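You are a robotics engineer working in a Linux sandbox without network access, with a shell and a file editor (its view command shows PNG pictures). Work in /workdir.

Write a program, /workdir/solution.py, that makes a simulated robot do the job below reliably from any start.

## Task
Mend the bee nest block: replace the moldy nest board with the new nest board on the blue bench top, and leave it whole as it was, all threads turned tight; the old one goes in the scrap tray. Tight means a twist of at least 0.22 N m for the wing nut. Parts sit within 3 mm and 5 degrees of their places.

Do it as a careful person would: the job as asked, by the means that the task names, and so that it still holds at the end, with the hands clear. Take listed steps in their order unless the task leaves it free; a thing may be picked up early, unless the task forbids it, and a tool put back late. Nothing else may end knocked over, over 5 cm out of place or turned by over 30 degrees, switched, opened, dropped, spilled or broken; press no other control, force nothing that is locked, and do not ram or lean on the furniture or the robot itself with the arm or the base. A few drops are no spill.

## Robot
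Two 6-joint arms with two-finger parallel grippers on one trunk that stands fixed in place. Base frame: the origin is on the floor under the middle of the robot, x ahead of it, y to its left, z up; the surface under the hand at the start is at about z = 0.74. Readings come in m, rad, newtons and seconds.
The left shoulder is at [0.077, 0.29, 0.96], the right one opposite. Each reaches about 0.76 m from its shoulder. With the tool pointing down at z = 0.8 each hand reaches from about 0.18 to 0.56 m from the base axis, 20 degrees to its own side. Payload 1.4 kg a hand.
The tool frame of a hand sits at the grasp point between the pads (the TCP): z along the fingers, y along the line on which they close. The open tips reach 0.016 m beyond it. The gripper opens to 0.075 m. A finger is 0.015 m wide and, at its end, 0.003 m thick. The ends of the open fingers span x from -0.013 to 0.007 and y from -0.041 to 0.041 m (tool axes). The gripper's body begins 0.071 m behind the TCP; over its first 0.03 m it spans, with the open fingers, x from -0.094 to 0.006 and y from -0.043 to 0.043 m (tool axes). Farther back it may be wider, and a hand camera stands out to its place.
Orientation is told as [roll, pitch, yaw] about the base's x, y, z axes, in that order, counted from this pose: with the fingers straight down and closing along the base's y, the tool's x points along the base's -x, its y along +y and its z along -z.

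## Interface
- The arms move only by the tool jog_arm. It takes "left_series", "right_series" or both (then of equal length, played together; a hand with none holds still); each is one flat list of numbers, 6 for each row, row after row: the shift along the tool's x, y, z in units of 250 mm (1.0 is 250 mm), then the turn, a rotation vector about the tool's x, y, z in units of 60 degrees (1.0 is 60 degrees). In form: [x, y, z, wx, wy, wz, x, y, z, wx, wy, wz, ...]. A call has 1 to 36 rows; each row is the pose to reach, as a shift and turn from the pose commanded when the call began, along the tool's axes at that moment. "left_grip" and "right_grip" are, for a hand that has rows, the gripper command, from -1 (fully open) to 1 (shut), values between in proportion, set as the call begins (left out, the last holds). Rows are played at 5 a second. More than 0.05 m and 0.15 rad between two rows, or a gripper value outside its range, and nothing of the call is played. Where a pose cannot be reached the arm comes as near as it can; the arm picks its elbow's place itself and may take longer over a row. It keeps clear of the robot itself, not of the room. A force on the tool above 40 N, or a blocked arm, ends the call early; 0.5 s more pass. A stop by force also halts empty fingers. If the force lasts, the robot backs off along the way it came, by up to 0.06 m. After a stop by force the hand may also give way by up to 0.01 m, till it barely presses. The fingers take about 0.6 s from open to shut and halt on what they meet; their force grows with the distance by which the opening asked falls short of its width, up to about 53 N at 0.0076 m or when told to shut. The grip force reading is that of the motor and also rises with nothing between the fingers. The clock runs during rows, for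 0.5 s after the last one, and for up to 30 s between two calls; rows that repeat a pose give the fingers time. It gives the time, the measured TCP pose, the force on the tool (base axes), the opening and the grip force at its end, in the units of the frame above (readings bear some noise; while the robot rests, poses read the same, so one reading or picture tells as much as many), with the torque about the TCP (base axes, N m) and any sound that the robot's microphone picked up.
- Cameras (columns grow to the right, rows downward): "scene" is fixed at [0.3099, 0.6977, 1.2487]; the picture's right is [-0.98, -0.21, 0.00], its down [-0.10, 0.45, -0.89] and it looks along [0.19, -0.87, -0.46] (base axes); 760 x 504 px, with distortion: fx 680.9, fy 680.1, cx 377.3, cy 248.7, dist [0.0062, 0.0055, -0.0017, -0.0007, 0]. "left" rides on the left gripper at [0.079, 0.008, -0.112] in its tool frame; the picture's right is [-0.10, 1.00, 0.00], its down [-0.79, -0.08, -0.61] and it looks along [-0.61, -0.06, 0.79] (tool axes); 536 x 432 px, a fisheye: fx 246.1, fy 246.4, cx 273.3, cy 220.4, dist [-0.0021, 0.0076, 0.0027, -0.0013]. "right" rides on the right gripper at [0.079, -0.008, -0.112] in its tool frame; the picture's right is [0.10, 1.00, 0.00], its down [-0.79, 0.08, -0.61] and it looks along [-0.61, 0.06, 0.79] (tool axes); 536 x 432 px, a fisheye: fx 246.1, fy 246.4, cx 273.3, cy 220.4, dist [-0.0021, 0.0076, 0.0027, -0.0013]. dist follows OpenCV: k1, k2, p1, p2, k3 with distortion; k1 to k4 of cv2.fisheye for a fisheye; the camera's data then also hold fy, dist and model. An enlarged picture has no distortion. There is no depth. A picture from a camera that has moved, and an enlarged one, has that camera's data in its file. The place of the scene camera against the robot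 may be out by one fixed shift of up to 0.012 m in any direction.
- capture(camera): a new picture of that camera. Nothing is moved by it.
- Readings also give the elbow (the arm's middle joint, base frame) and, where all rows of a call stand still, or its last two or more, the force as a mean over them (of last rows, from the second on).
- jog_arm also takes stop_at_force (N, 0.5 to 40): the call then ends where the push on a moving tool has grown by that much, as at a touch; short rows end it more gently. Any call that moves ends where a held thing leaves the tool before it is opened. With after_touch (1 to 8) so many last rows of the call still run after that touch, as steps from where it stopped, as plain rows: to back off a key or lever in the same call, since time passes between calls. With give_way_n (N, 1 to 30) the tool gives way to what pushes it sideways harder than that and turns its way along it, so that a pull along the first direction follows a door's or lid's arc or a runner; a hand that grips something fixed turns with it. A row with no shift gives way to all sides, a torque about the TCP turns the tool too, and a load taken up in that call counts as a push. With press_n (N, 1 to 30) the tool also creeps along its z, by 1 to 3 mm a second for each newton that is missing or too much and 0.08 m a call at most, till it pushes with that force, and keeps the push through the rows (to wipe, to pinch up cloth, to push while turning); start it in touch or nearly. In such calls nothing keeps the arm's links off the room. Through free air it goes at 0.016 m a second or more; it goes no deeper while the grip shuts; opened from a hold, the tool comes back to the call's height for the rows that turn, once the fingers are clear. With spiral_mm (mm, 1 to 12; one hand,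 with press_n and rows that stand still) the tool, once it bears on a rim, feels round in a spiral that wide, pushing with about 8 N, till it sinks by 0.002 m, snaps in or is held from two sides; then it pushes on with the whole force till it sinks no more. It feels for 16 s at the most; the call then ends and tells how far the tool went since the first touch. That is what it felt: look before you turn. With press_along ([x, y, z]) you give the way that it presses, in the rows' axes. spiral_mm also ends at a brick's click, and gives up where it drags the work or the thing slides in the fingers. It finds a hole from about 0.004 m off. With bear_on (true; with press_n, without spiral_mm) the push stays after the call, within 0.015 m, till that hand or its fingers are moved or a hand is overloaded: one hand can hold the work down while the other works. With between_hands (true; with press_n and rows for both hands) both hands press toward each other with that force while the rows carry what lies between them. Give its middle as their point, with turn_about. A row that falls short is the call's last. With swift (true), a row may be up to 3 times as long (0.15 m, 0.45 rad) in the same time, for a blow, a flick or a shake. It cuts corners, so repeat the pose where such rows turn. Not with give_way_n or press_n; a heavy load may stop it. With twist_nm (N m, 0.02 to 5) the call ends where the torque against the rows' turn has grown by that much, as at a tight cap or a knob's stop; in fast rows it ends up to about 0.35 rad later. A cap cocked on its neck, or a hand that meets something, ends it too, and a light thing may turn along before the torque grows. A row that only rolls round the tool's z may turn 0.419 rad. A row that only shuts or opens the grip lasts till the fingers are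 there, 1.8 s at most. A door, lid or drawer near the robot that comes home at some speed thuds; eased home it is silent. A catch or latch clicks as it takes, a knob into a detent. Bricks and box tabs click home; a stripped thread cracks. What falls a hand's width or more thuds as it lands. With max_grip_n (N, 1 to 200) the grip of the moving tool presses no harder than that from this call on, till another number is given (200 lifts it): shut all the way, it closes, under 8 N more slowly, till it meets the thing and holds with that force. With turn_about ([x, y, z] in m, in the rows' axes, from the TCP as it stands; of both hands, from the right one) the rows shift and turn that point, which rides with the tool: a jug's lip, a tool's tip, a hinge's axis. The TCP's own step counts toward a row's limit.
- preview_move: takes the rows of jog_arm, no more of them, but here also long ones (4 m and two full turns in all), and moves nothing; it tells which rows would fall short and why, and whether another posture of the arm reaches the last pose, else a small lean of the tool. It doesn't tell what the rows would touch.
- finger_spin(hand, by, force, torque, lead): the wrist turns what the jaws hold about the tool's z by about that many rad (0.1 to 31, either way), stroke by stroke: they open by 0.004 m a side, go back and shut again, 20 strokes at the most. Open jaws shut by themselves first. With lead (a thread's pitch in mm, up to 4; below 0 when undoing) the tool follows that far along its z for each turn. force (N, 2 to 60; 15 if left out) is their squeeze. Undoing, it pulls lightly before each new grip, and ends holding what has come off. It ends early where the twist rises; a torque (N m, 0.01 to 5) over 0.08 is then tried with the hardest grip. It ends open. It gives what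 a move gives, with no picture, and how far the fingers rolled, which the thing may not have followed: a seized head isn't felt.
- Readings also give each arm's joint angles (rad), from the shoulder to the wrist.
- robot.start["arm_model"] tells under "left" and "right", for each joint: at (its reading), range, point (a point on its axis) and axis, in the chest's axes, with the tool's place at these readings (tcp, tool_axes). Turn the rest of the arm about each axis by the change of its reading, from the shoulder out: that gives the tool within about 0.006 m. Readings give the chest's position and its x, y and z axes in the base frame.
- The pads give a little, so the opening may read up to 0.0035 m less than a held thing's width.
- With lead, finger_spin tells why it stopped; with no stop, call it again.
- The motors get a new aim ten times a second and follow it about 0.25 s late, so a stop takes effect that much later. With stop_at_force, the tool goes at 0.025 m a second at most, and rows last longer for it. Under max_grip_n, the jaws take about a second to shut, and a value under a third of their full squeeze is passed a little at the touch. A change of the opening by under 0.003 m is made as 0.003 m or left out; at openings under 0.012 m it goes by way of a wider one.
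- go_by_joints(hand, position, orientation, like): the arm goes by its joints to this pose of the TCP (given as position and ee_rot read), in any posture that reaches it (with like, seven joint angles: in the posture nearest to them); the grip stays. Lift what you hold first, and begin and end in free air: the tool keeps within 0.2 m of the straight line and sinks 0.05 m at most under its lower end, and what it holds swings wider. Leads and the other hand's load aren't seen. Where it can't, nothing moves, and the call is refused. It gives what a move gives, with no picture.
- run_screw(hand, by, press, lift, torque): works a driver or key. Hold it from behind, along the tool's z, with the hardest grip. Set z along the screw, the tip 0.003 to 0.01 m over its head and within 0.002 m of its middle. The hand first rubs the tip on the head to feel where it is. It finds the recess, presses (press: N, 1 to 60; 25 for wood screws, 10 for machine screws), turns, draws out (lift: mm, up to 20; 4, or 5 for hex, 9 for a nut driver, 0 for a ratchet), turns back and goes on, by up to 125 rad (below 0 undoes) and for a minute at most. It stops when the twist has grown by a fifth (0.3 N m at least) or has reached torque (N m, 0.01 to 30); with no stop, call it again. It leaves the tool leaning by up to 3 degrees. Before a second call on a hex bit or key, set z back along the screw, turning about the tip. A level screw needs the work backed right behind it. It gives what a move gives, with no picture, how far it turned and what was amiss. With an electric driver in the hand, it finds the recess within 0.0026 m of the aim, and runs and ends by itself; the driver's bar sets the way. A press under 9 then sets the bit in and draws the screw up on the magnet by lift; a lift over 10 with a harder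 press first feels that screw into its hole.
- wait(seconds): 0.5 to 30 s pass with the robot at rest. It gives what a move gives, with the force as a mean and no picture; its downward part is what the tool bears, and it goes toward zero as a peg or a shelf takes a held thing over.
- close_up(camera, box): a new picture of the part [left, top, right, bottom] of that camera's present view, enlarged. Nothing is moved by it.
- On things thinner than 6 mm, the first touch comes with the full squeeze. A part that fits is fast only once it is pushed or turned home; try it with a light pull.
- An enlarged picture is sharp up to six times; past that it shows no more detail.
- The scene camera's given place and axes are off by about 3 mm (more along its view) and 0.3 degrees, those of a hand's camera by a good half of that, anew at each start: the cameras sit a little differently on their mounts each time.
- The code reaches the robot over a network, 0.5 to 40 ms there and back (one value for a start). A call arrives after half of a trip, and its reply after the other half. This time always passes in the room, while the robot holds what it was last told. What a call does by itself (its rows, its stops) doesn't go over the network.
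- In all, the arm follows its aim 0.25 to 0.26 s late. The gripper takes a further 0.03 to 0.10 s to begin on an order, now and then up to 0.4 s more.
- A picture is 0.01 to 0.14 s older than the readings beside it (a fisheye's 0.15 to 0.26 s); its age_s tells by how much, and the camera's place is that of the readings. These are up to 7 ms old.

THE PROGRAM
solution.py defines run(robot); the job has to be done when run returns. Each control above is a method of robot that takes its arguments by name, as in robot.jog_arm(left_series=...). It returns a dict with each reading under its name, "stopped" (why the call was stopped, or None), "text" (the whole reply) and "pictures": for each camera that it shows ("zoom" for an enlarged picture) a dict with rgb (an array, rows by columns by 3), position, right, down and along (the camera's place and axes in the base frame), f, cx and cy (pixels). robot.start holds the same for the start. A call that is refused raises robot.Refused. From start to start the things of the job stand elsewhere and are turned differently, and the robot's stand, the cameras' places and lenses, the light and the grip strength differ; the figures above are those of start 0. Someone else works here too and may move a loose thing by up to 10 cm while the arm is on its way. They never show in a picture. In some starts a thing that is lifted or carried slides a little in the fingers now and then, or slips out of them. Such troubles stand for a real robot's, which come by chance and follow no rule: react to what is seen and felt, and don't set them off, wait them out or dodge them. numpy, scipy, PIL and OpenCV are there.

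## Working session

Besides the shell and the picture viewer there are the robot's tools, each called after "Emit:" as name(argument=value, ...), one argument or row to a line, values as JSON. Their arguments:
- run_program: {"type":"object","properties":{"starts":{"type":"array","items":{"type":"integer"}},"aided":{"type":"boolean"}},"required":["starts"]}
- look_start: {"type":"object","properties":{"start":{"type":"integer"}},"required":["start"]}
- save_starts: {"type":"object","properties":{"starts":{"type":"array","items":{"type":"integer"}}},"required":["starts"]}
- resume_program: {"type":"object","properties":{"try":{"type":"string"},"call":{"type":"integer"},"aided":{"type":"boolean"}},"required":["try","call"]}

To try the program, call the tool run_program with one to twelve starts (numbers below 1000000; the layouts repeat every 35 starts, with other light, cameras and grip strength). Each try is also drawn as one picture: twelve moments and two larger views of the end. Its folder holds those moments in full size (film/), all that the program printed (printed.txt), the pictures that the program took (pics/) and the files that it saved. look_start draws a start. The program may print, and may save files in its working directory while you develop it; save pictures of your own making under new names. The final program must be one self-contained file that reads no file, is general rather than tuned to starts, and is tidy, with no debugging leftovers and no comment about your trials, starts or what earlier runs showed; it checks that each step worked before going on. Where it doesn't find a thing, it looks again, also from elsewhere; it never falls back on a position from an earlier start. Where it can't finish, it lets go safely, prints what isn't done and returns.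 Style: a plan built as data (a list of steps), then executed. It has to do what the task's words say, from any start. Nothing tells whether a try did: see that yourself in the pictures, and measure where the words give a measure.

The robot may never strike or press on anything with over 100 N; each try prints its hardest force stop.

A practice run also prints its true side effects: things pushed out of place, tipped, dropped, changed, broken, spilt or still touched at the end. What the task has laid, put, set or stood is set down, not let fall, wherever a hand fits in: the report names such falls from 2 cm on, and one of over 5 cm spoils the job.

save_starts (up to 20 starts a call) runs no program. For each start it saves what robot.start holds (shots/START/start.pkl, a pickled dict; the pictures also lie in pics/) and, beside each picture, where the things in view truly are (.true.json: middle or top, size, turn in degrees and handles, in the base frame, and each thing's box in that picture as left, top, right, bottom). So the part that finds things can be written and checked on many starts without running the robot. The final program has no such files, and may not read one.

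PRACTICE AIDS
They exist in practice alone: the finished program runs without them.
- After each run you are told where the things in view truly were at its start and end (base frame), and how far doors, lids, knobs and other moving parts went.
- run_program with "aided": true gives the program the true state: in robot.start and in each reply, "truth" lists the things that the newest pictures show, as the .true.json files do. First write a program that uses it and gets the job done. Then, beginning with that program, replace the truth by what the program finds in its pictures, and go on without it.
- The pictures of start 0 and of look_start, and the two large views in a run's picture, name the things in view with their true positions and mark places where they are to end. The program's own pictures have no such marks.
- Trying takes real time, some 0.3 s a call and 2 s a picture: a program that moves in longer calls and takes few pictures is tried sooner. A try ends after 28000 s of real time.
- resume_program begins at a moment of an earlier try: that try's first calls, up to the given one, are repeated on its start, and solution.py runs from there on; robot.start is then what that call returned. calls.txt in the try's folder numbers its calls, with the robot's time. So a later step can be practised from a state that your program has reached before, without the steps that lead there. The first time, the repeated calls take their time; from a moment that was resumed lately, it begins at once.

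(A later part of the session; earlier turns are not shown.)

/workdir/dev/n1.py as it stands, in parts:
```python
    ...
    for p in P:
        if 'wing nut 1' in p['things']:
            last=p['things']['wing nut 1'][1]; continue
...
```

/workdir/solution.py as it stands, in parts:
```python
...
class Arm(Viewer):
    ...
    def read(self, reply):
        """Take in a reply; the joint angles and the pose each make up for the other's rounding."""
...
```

Emit:
run_program(
  starts=[22,15,17,3,9,18],
  aided=true,
)

```text
start 22: the program ran to its end; ended at 566 s after 361 calls; force stops 0; side effects: nest foot was pushed out of place; picture: runs/034_start22/film.png
truly, at the start (base frame, m): nest board middle [0.455, -0.065, 0.769], turned -30.0 degrees; nest board middle [0.455, -0.065, 0.784], turned -30.0 degrees; nest board middle [0.525, 0.107, 0.747], turned 106.0 degrees; nest board middle [0.455, -0.065, 0.814], turned -30.0 degrees; nest board middle [0.455, -0.065, 0.829], turned -30.0 degrees; roof board middle [0.455, -0.065, 0.845], turned -30.0 degrees; wing nut middle [0.426, -0.115, 0.862], turned -30.0 degrees; wing nut middle [0.484, -0.015, 0.862], turned -30.0 degrees; moldy nest board middle [0.455, -0.065, 0.799], turned -30.0 degrees; scrap tray top [0.419, -0.304, 0.744], turned -110.0 degrees; scrap tray middle [0.419, -0.304, 0.751], turned -110.0 degrees; nest block foot middle [0.455, -0.065, 0.804], turned -30.0 degrees; escape cone middle [0.32, -0.5, 0.766], turned -90.0 degrees
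truly, at the end (base frame, m): nest board middle [0.355, -0.06, 0.769], turned -30.0 degrees; nest board middle [0.355, -0.06, 0.784], turned -30.0 degrees; nest board middle [0.525, 0.107, 0.747], turned 106.0 degrees; nest board middle [0.355, -0.06, 0.814], turned -30.0 degrees; nest board middle [0.355, -0.06, 0.829], turned -30.0 degrees; roof board middle [0.355, -0.06, 0.845], turned -30.0 degrees; wing nut middle [0.326, -0.11, 0.862], turned -30.0 degrees; wing nut middle [0.378, 0.118, 0.749], turned -161.0 degrees; moldy nest board middle [0.355, -0.06, 0.799], turned -30.0 degrees; scrap tray top [0.419, -0.304, 0.744], turned -110.0 degrees; escape cone middle [0.32, -0.5, 0.766], turned -90.0 degrees; escape cone middle [0.32, -0.57, 0.766], turned -90.0 degrees; scrap tray middle [0.419, -0.304, 0.751], turned -110.0 degrees; short batten middle [0.507, -0.527, 0.749], turned 0.0 degrees; short batten middle [0.507, -0.58, 0.749], turned 0.0 degrees
361 566s end real 543 s

start 15: the program ran to its end; ended at 331 s after 200 calls; force stops 0; side effects: none; picture: runs/034_start15/film.png
truly, at the start (base frame, m): nest board middle [0.455, -0.015, 0.769], turned -30.0 degrees; nest board middle [0.455, -0.015, 0.784], turned -30.0 degrees; nest board middle [0.548, 0.159, 0.747], turned -108.0 degrees; nest board middle [0.455, -0.015, 0.814], turned -30.0 degrees; nest board middle [0.455, -0.015, 0.829], turned -30.0 degrees; roof board middle [0.455, -0.015, 0.845], turned -30.0 degrees; wing nut middle [0.426, -0.065, 0.862], turned -30.0 degrees; wing nut middle [0.484, 0.035, 0.862], turned -30.0 degrees; moldy nest board middle [0.455, -0.015, 0.799], turned -30.0 degrees; scrap tray top [0.427, -0.261, 0.744],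 turned -95.0 degrees; nest block foot middle [0.455, -0.015, 0.804], turned -30.0 degrees; scrap tray middle [0.427, -0.261, 0.751], turned -95.0 degrees; escape cone middle [0.32, -0.45, 0.766], turned -90.0 degrees
truly, at the end (base frame, m): nest board middle [0.436, -0.008, 0.769], turned -31.0 degrees; nest board middle [0.436, -0.008, 0.784], turned -31.0 degrees; nest board middle [0.548, 0.159, 0.747], turned -108.0 degrees; nest board middle [0.436, -0.008, 0.814], turned -31.0 degrees; nest board middle [0.436, -0.008, 0.829], turned -31.0 degrees; roof board middle [0.436, -0.008, 0.845], turned -31.0 degrees; wing nut middle [0.407, -0.058, 0.862], turned -31.0 degrees; wing nut middle [0.357, 0.092, 0.749], turned -122.0 degrees; moldy nest board middle [0.436, -0.008, 0.799], turned -31.0 degrees; scrap tray top [0.427, -0.261, 0.744], turned -95.0 degrees; escape cone middle [0.32, -0.45, 0.766], turned -90.0 degrees; escape cone middle [0.32, -0.52, 0.766], turned -90.0 degrees; mini hive roof middle [0.37, 0.6, 0.755], turned -90.0 degrees; scrap tray middle [0.427, -0.261, 0.751], turned -95.0 degrees; frame feeder middle [0.55, 0.482, 0.795], turned -90.0 degrees; mini frame middle [0.55, 0.527, 0.795], turned -90.0 degrees
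188 311s not done: drop
200 331s end real 306 s

start 17: the program ran to its end; ended at 756 s after 438 calls; force stops 0; side effects: none; picture: runs/034_start17/film.png
truly, at the start (base frame, m): nest board middle [0.455, 0.085, 0.769], turned -30.0 degrees; nest board middle [0.455, 0.085, 0.784], turned -30.0 degrees; nest board middle [0.5, 0.267, 0.747], turned 76.0 degrees; nest board middle [0.455, 0.085, 0.814], turned -30.0 degrees; nest board middle [0.455, 0.085, 0.829], turned -30.0 degrees; roof board middle [0.455, 0.085, 0.845], turned -30.0 degrees; wing nut middle [0.426, 0.035, 0.862], turned -30.0 degrees; wing nut middle [0.484, 0.135, 0.862], turned -30.0 degrees; moldy nest board middle [0.455, 0.085, 0.799], turned -30.0 degrees; scrap tray top [0.507, -0.14, 0.744], turned -84.0 degrees; nest block foot middle [0.455, 0.085, 0.804], turned -30.0 degrees; escape cone middle [0.32, -0.35, 0.766], turned -90.0 degrees; scrap tray middle [0.507, -0.14, 0.751], turned -84.0 degrees; escape cone middle [0.32, -0.42, 0.766], turned -90.0 degrees
truly, at the end (base frame, m): nest board middle [0.438, 0.09, 0.769], turned -31.0 degrees; nest board middle [0.438, 0.09, 0.784], turned -31.0 degrees; nest board middle [0.5, 0.267, 0.747], turned 76.0 degrees; nest board middle [0.438, 0.09, 0.814], turned -31.0 degrees; nest board middle [0.438, 0.09, 0.829], turned -31.0 degrees; roof board middle [0.438, 0.09, 0.845], turned -31.0 degrees; wing nut middle [0.306, 0.1, 0.749], turned 40.0 degrees; wing nut middle [0.326, -0.1, 0.749], turned 20.0 degrees; moldy nest board middle [0.438, 0.09, 0.799], turned -31.0 degrees; scrap tray top [0.507, -0.14, 0.744], turned -84.0 degrees; escape cone middle [0.32, -0.42, 0.766], turned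 -90.0 degrees; escape cone middle [0.32, -0.35, 0.766], turned -90.0 degrees; short batten middle [0.507, -0.43, 0.749], turned 0.0 degrees; short batten middle [0.507, -0.377, 0.749], turned 0.0 degrees; long batten middle [0.297, -0.735, 0.749], turned -90.0 degrees; mini hive roof middle [0.37, 0.7, 0.755], turned -90.0 degrees
438 756s end real 753 s

start 3: the program ran to its end; ended at 522 s after 315 calls; force stops 0; side effects: none; picture: runs/034_start3/film.png
truly, at the start (base frame, m): nest board middle [0.455, 0.135, 0.769], turned -30.0 degrees; nest board middle [0.455, 0.135, 0.784], turned -30.0 degrees; nest board middle [0.436, 0.335, 0.747], turned 127.0 degrees; nest board middle [0.455, 0.135, 0.814], turned -30.0 degrees; nest board middle [0.455, 0.135, 0.829], turned -30.0 degrees; roof board middle [0.455, 0.135, 0.845], turned -30.0 degrees; wing nut middle [0.426, 0.085, 0.862], turned -30.0 degrees; wing nut middle [0.484, 0.185, 0.862], turned -30.0 degrees; moldy nest board middle [0.455, 0.135, 0.799], turned -30.0 degrees; scrap tray top [0.484, -0.138, 0.744], turned -92.0 degrees; nest block foot middle [0.455, 0.135, 0.804], turned -30.0 degrees; scrap tray middle [0.484, -0.138, 0.751], turned -92.0 degrees; escape cone middle [0.32, -0.3, 0.766], turned -90.0 degrees; escape cone middle [0.32, -0.37, 0.766], turned -90.0 degrees
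truly, at the end (base frame, m): nest board middle [0.448, 0.138, 0.769], turned -26.0 degrees; nest board middle [0.448, 0.138, 0.784], turned -26.0 degrees; nest board middle [0.436, 0.335, 0.747], turned 127.0 degrees; nest board middle [0.448, 0.138, 0.814], turned -26.0 degrees; nest board middle [0.448, 0.138, 0.829], turned -26.0 degrees; roof board middle [0.448, 0.137, 0.845], turned -26.0 degrees; wing nut middle [0.305, 0.124, 0.749], turned -140.0 degrees; wing nut middle [0.524, 0.141, 0.749], turned -175.0 degrees; moldy nest board middle [0.448, 0.138, 0.799], turned -26.0 degrees; scrap tray top [0.484, -0.138, 0.744], turned -92.0 degrees; escape cone middle [0.32, -0.37, 0.766], turned -90.0 degrees; escape cone middle [0.32, -0.3, 0.766], turned -90.0 degrees; long batten middle [0.297, -0.685, 0.749], turned -90.0 degrees; short batten middle [0.507, -0.38, 0.749], turned 0.0 degrees; long batten middle [0.35, -0.685, 0.749], turned -90.0 degrees; short batten middle [0.507, -0.327, 0.749], turned 0.0 degrees
312 513s not done: fetch
315 522s end real 547 s

start 9: the program ran to its end; ended at 819 s after 531 calls; force stops 0; side effects: none; picture: runs/034_start9/film.png
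truly, at the start (base frame, m): nest board middle [0.455, 0.085, 0.769], turned -30.0 degrees; nest board middle [0.455, 0.085, 0.784], turned -30.0 degrees; nest board middle [0.486, 0.276, 0.747], turned 116.0 degrees; nest board middle [0.455, 0.085, 0.814], turned -30.0 degrees; nest board middle [0.455, 0.085, 0.829], turned -30.0 degrees; roof board middle [0.455, 0.085, 0.845], turned -30.0 degrees; wing nut middle [0.426, 0.035, 0.862], turned -30.0 degrees; wing nut middle [0.484, 0.135, 0.862], turned -30.0 degrees; moldy nest board middle [0.455, 0.085, 0.799], turned -30.0 degrees; scrap tray top [0.422, -0.178, 0.744], turned -86.0 degrees; nest block foot middle [0.455, 0.085, 0.804], turned -30.0 degrees; scrap tray middle [0.422, -0.178, 0.751], turned -86.0 degrees; escape cone middle [0.32, -0.35, 0.766], turned -90.0 degrees; escape cone middle [0.32, -0.42, 0.766], turned -90.0 degrees
truly, at the end (base frame, m): nest board middle [0.455, 0.085, 0.769], turned -29.0 degrees; nest board middle [0.455, 0.085, 0.784], turned -29.0 degrees; nest board middle [0.486, 0.276, 0.747], turned 116.0 degrees; nest board middle [0.455, 0.085, 0.814], turned -29.0 degrees; nest board middle [0.455, 0.084, 0.829], turned -29.0 degrees; roof board middle [0.455, 0.084, 0.845], turned -29.0 degrees; wing nut middle [0.325, 0.101, 0.749], turned -140.0 degrees; wing nut middle [0.447, 0.152, 0.771], turned -123.0 degrees; moldy nest board middle [0.455, 0.085, 0.799], turned -29.0 degrees; scrap tray top [0.422, -0.178, 0.744], turned -86.0 degrees; escape cone middle [0.32, -0.42, 0.766], turned -90.0 degrees; escape cone middle [0.32, -0.35, 0.766], turned -90.0 degrees; short batten middle [0.507, -0.43, 0.749], turned 0.0 degrees; short batten middle [0.507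, -0.377, 0.749], turned 0.0 degrees; scrap tray middle [0.422, -0.178, 0.751], turned -86.0 degrees; long batten middle [0.297, -0.735, 0.749], turned -90.0 degrees
528 810s not done: fetch
531 819s end real 919 s

start 18: the program ran to its end; ended at 793 s after 562 calls; force stops 0; side effects: none; picture: runs/034_start18/film.png
truly, at the start (base frame, m): nest board middle [0.505, 0.135, 0.769], turned -30.0 degrees; nest board middle [0.505, 0.135, 0.784], turned -30.0 degrees; nest board middle [0.458, 0.361, 0.747], turned 8.0 degrees; nest board middle [0.505, 0.135, 0.814], turned -30.0 degrees; nest board middle [0.505, 0.135, 0.829], turned -30.0 degrees; roof board middle [0.505, 0.135, 0.845], turned -30.0 degrees; wing nut middle [0.476, 0.085, 0.862], turned -30.0 degrees; wing nut middle [0.534, 0.185, 0.862], turned -30.0 degrees; moldy nest board middle [0.505, 0.135, 0.799], turned -30.0 degrees; scrap tray top [0.478, -0.116, 0.744], turned -109.0 degrees; scrap tray middle [0.478, -0.116, 0.751], turned -109.0 degrees; nest block foot middle [0.505, 0.135, 0.804], turned -30.0 degrees; escape cone middle [0.37, -0.3, 0.766], turned -90.0 degrees; escape cone middle [0.37, -0.37, 0.766], turned -90.0 degrees
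truly, at the end (base frame, m): nest board middle [0.48, 0.13, 0.769], turned -28.0 degrees; nest board middle [0.48, 0.13, 0.784], turned -28.0 degrees; nest board middle [0.458, 0.361, 0.747], turned 8.0 degrees; nest board middle [0.48, 0.13, 0.814], turned -28.0 degrees; nest board middle [0.48, 0.13, 0.829], turned -28.0 degrees; roof board middle [0.48, 0.13, 0.845], turned -28.0 degrees; wing nut middle [0.453, 0.079, 0.862], turned -28.0 degrees; wing nut middle [0.358, 0.183, 0.749], turned -120.0 degrees; moldy nest board middle [0.48, 0.13, 0.799], turned -28.0 degrees; scrap tray top [0.478, -0.116, 0.744], turned -109.0 degrees; escape cone middle [0.37, -0.37, 0.766], turned -90.0 degrees; escape cone middle [0.37, -0.3, 0.766], turned -90.0 degrees; long batten middle [0.347, -0.685, 0.749], turned -90.0 degrees; long batten middle [0.4, -0.685, 0.749], turned -90.0 degrees; short batten middle [0.557, -0.38, 0.749], turned 0.0 degrees; short batten middle [0.557, -0.327, 0.749], turned 0.0 degrees
562 793s end real 905 s
```

```bash
cd /workdir/runs; for s in 22 15 17 3 9 18; do echo "== $s"; grep "##" 034_start$s/log.txt | sed -n '/done: drop/,$p' | grep -v "done: fetch\|missing$" | sed 's/ ## / /; s/trying to fetch: //; s/wing nut 1/N/; s/ t0.0//g; s/TRUE //' | cut -c1-6,13-120 | uniq -f1 | head -24; done
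```

```text
== 22
 147  done: drop
 153  found (-31.8 -78.6 0.0 | 29.1) nut d[-5.3 -5.3 -0.5] yaw -1 tilt 0
 171  N is not where it was
 180  found (41.2 -200.1 0.0 | 12.9) nut d[-6.5 -7.9 -0.5] yaw -1 tilt 0
 224  fetched d[-4.7 -8.4 -0.5] yaw -1 tilt 0
 238  done: drop
 244  found (-67.2 -61.0 0.0 | -16.9) nut d[-5.  -5.5 -0.5] yaw -1 tilt 0
 263  shift (408.5 -71.4 740.0 | 61.4) goal (348.5 -51.4 740.0 | 61.4) got (357.6 -53.7 740.0 | 61.1) d[-2.6 -6.3 
 299  fetched d[-6.6 -6.5 -0.5] yaw -1 tilt 0
 331  done: drop
 337  found (55.1 -14.4 113.0 | -77.1) nut d[-4.2 -4.5 -0.5] yaw -1 tilt 0
 357  fetched d[-1.4 -2.4 -0.5] yaw -1 tilt 0
 361  done: take the hands away
 361  end real 543 s
== 15
 188  not done: drop
 200  done: take the hands away
 200  end real 306 s
== 17
 227  done: drop
 234  found (-59.5 -75.3 0.0 | -43.4) nut d[ 1.   2.2 -0.5] yaw -0 tilt 0
 242  the fingers did not get round N
 246  found (-56.8 -71.6 0.0 | -43.3) nut d[ 2.6 -2.7 -0.5] yaw -1 tilt 0
 283  fetched d[ 6.8 -1.4 -0.5] yaw -1 tilt 0
 296  done: drop
 319  found (-217.9 -20.7 0.0 | 16.9) toppled d[ 4.7 -2.1 -0.5] yaw -3 tilt 90
 375  fetched d[ 6.8 -0.2 -0.5] yaw 0 tilt 0
 388  done: drop
 395  found (-60.6 40.4 22.0 | -177.6) nut d[ 6.  -1.9 -0.5] yaw -0 tilt 0
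 433  fetched d[ 6.2  0.1 -0.5] yaw -0 tilt 0
 438  done: take the hands away
 438  end real 753 s
== 3
 235  done: drop
 242  found (36.0 -67.2 0.0 | -60.6) nut d[ 3.3  4.8 -0.5] yaw 2 tilt 0
 242  shift (444.5 133.8 740.0 | 63.6) goal (444.5 133.8 740.0 | 63.6) got (444.5 133.8 740.0 | 63.6) d[ 3.5  4.2 
 242  no hand can get at N
 247  found (36.3 -67.4 0.0 | -61.0) nut d[ 2.9  4.6 -0.5] yaw 2 tilt 0
 247  shift (444.6 133.8 740.0 | 63.6) goal (444.6 133.8 740.0 | 63.6) got (444.6 133.8 740.0 | 63.6) d[ 3.4  4.2 
 247  no hand can get at N
 252  found (36.3 -67.3 0.0 | -61.1) nut d[ 3.1  4.6 -0.5] yaw 3 tilt 0
 252  shift (444.5 133.8 740.0 | 63.6) goal (444.5 133.8 740.0 | 63.6) got (444.5 133.8 740.0 | 63.6) d[ 3.5  4.2 
 252  no hand can get at N
 257  found (36.4 -67.6 0.0 | -61.1) nut d[ 2.8  4.6 -0.5] yaw 2 tilt 0
 257  shift (444.5 133.8 740.0 | 63.6) goal (444.5 133.8 740.0 | 63.6) got (444.5 133.8 740.0 | 63.6) d[ 3.5  4.2 
 257  no hand can get at N
 262  found (36.4 -67.6 0.0 | -61.1) nut d[ 2.3  4.8 -0.5] yaw 2 tilt 0
 262  shift (444.9 133.7 740.0 | 63.6) goal (444.9 133.7 740.0 | 63.6) got (444.9 133.7 740.0 | 63.6) d[ 3.1  4.3 
 262  no hand can get at N
 267  found (36.1 -67.1 0.0 | -61.0) nut d[ 3.2  4.8 -0.5] yaw 2 tilt 0
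 267  shift (444.6 133.6 740.0 | 63.6) goal (444.6 133.6 740.0 | 63.6) got (444.6 133.6 740.0 | 63.6) d[ 3.4  4.4 
 267  no hand can get at N
 272  found (36.3 -67.3 0.0 | -61.1) nut d[ 3.1  4.8 -0.5] yaw 2 tilt 0
 272  shift (444.5 133.6 740.0 | 63.6) goal (444.5 133.6 740.0 | 63.6) got (444.5 133.6 740.0 | 63.6) d[ 3.5  4.4 
 272  no hand can get at N
 277  found (36.2 -67.3 0.0 | -61.1) nut d[ 3.1  4.9 -0.5] yaw 3 tilt 0
 277  shift (444.5 133.6 740.0 | 63.6) goal (444.5 133.6 740.0 | 63.6) got (444.5 133.6 740.0 | 63.6) d[ 3.5  4.4 
== 9
 225  done: drop
 234  found (11.0 -140.1 0.0 | -103.4) nut d[ 1.   2.4 -0.5] yaw -0 tilt 0
 291  fetched d[ 3.4  0.7 -0.5] yaw 0 tilt 0
 305  done: drop
 363  found (42.1 113.3 0.0 | 143.1) toppled d[ 4.4  3.7 -0.5] yaw 1 tilt 117
 439  fetched d[ 6.2  0.4 -0.5] yaw 0 tilt 0
 452  done: drop
 458  found (55.5 39.0 22.0 | 175.5) nut d[ 0.8  0.9 -0.5] yaw 0 tilt 0
 458  shift (453.5 83.6 740.0 | 61.0) goal (453.5 83.6 740.0 | 61.0) got (453.5 83.6 740.0 | 61.0) d[ 1.5  1.4 -0.
 458  no hand can get at N
 463  found (55.5 39.1 22.0 | 175.6) nut d[ 0.7  0.8 -0.5] yaw 0 tilt 0
 463  shift (453.6 83.7 740.0 | 61.0) goal (453.6 83.7 740.0 | 61.0) got (453.6 83.7 740.0 | 61.0) d[ 1.4  1.3 -0.
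 463  no hand can get at N
 468  found (55.7 39.0 22.0 | 175.6) nut d[ 0.5  0.6 -0.5] yaw 0 tilt 0
 468  shift (453.7 83.8 740.0 | 61.0) goal (453.7 83.8 740.0 | 61.0) got (453.7 83.8 740.0 | 61.0) d[ 1.3  1.2 -0.
 468  no hand can get at N
 473  found (55.6 39.0 22.0 | 175.5) nut d[ 0.5  0.6 -0.5] yaw 0 tilt 0
 473  shift (453.7 83.8 740.0 | 61.0) goal (453.7 83.8 740.0 | 61.0) got (453.7 83.8 740.0 | 61.0) d[ 1.3  1.2 -0.
 473  no hand can get at N
 478  found (55.5 39.0 22.0 | 175.6) nut d[ 0.4  0.8 -0.5] yaw 0 tilt 0
 478  shift (453.8 83.7 740.0 | 61.0) goal (453.8 83.7 740.0 | 61.0) got (453.8 83.7 740.0 | 61.0) d[ 1.2  1.3 -0.
 478  no hand can get at N
 483  found (55.6 39.1 22.0 | 175.5) nut d[ 0.7  0.6 -0.5] yaw 1 tilt 0
 483  shift (453.5 83.8 740.0 | 61.0) goal (453.5 83.8 740.0 | 61.0) got (453.5 83.8 740.0 | 61.0) d[ 1.5  1.2 -0.
== 18
 150  done: drop
 156  found (66.5 49.3 22.0 | -34.4) nut d[-0.6  4.5 -0.5] yaw 0 tilt 0
 156  shift (479.9 126.6 740.0 | 62.0) goal (479.9 126.6 740.0 | 62.0) got (479.9 126.6 740.0 | 62.0) d[-0.9  4.4 
 174  N is not where it was
 181  found (17.8 120.6 0.0 | -71.6) nut d[-1.6  3.2 -0.5] yaw 1 tilt 0
 219  fetched d[-0.6  2.8 -0.5] yaw -0 tilt 0
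 232  done: drop
 242  found (25.9 84.2 0.0 | 98.0) toppled d[ 3.9  2.5 -0.5] yaw -1 tilt 117
 250  N is not where it was
 260  found (27.3 85.1 0.0 | 96.8) toppled d[ 2.4  1.5 -0.5] yaw 0 tilt 117
 271  the fingers missed N
 313  found (27.5 66.7 0.0 | 120.1) toppled d[-1.6  4.1 -0.5] yaw -1 tilt 90
 332  N is not where it was
 356  found (39.9 135.9 0.0 | 121.8) toppled d[-0.5  0.8 -0.5] yaw 2 tilt 90
 408  fetched d[-1.2  2.6 -0.5] yaw 1 tilt 0
 421  done: drop
 474  found (17.6 -142.6 0.0 | 55.6) toppled d[ 3.9  3.6 -0.5] yaw -11 tilt 90
 478  the left arm cannot reach there
 482  found (18.0 -143.1 0.0 | 46.7) toppled d[ 3.2  3.4 -0.5] yaw -2 tilt 90
 488  N is not where it was
 496  found (19.5 -144.7 0.0 | 45.9) toppled d[ 2.5  2.6 -0.5] yaw -1 tilt 90
 496  shift (479.5 127.9 740.0 | 62.1) goal (479.5 127.9 740.0 | 62.1) got (479.5 127.9 740.0 | 62.1) d[ 0.5  2.1 
 515  N is not where it was
 522  found (-27.9 130.2 0.0 | 101.9) nut d[-1.1  1.1 -0.5] yaw 0 tilt 0
```

```bash
cd /workdir/dev && cat mk.py && python3 mk.py && awk 'length>120' src/*.py; wc -l /workdir/solution.py; python3 -c "import ast;ast.parse(open('/workdir/solution.py').read())"; grep -n -i "log\|x8" /workdir/solution.py | head
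```

```text
#!/usr/bin/env python3
# mk.py [extra files...] -> solution.py
import glob,sys
s=''.join(open(f).read() for f in sorted(glob.glob('/workdir/dev/src/*.py')))
for f in sys.argv[1:]: s+='\n'+open(f).read()
compile(s,'solution.py','exec'); open('/workdir/solution.py','w').write(s); print(len(s.splitlines()),'lines')
2120 lines
2120 /workdir/solution.py
795:    """Redness, yellowness and brightness, as logarithms."""
796:    r, g, b = np.moveaxis(np.log(colours + 4), -1, 0)
893:        filled = ndimage.binary_opening(np.logical_and.accumulate(filled, axis=2), np.ones((3, 3, 1)))
```

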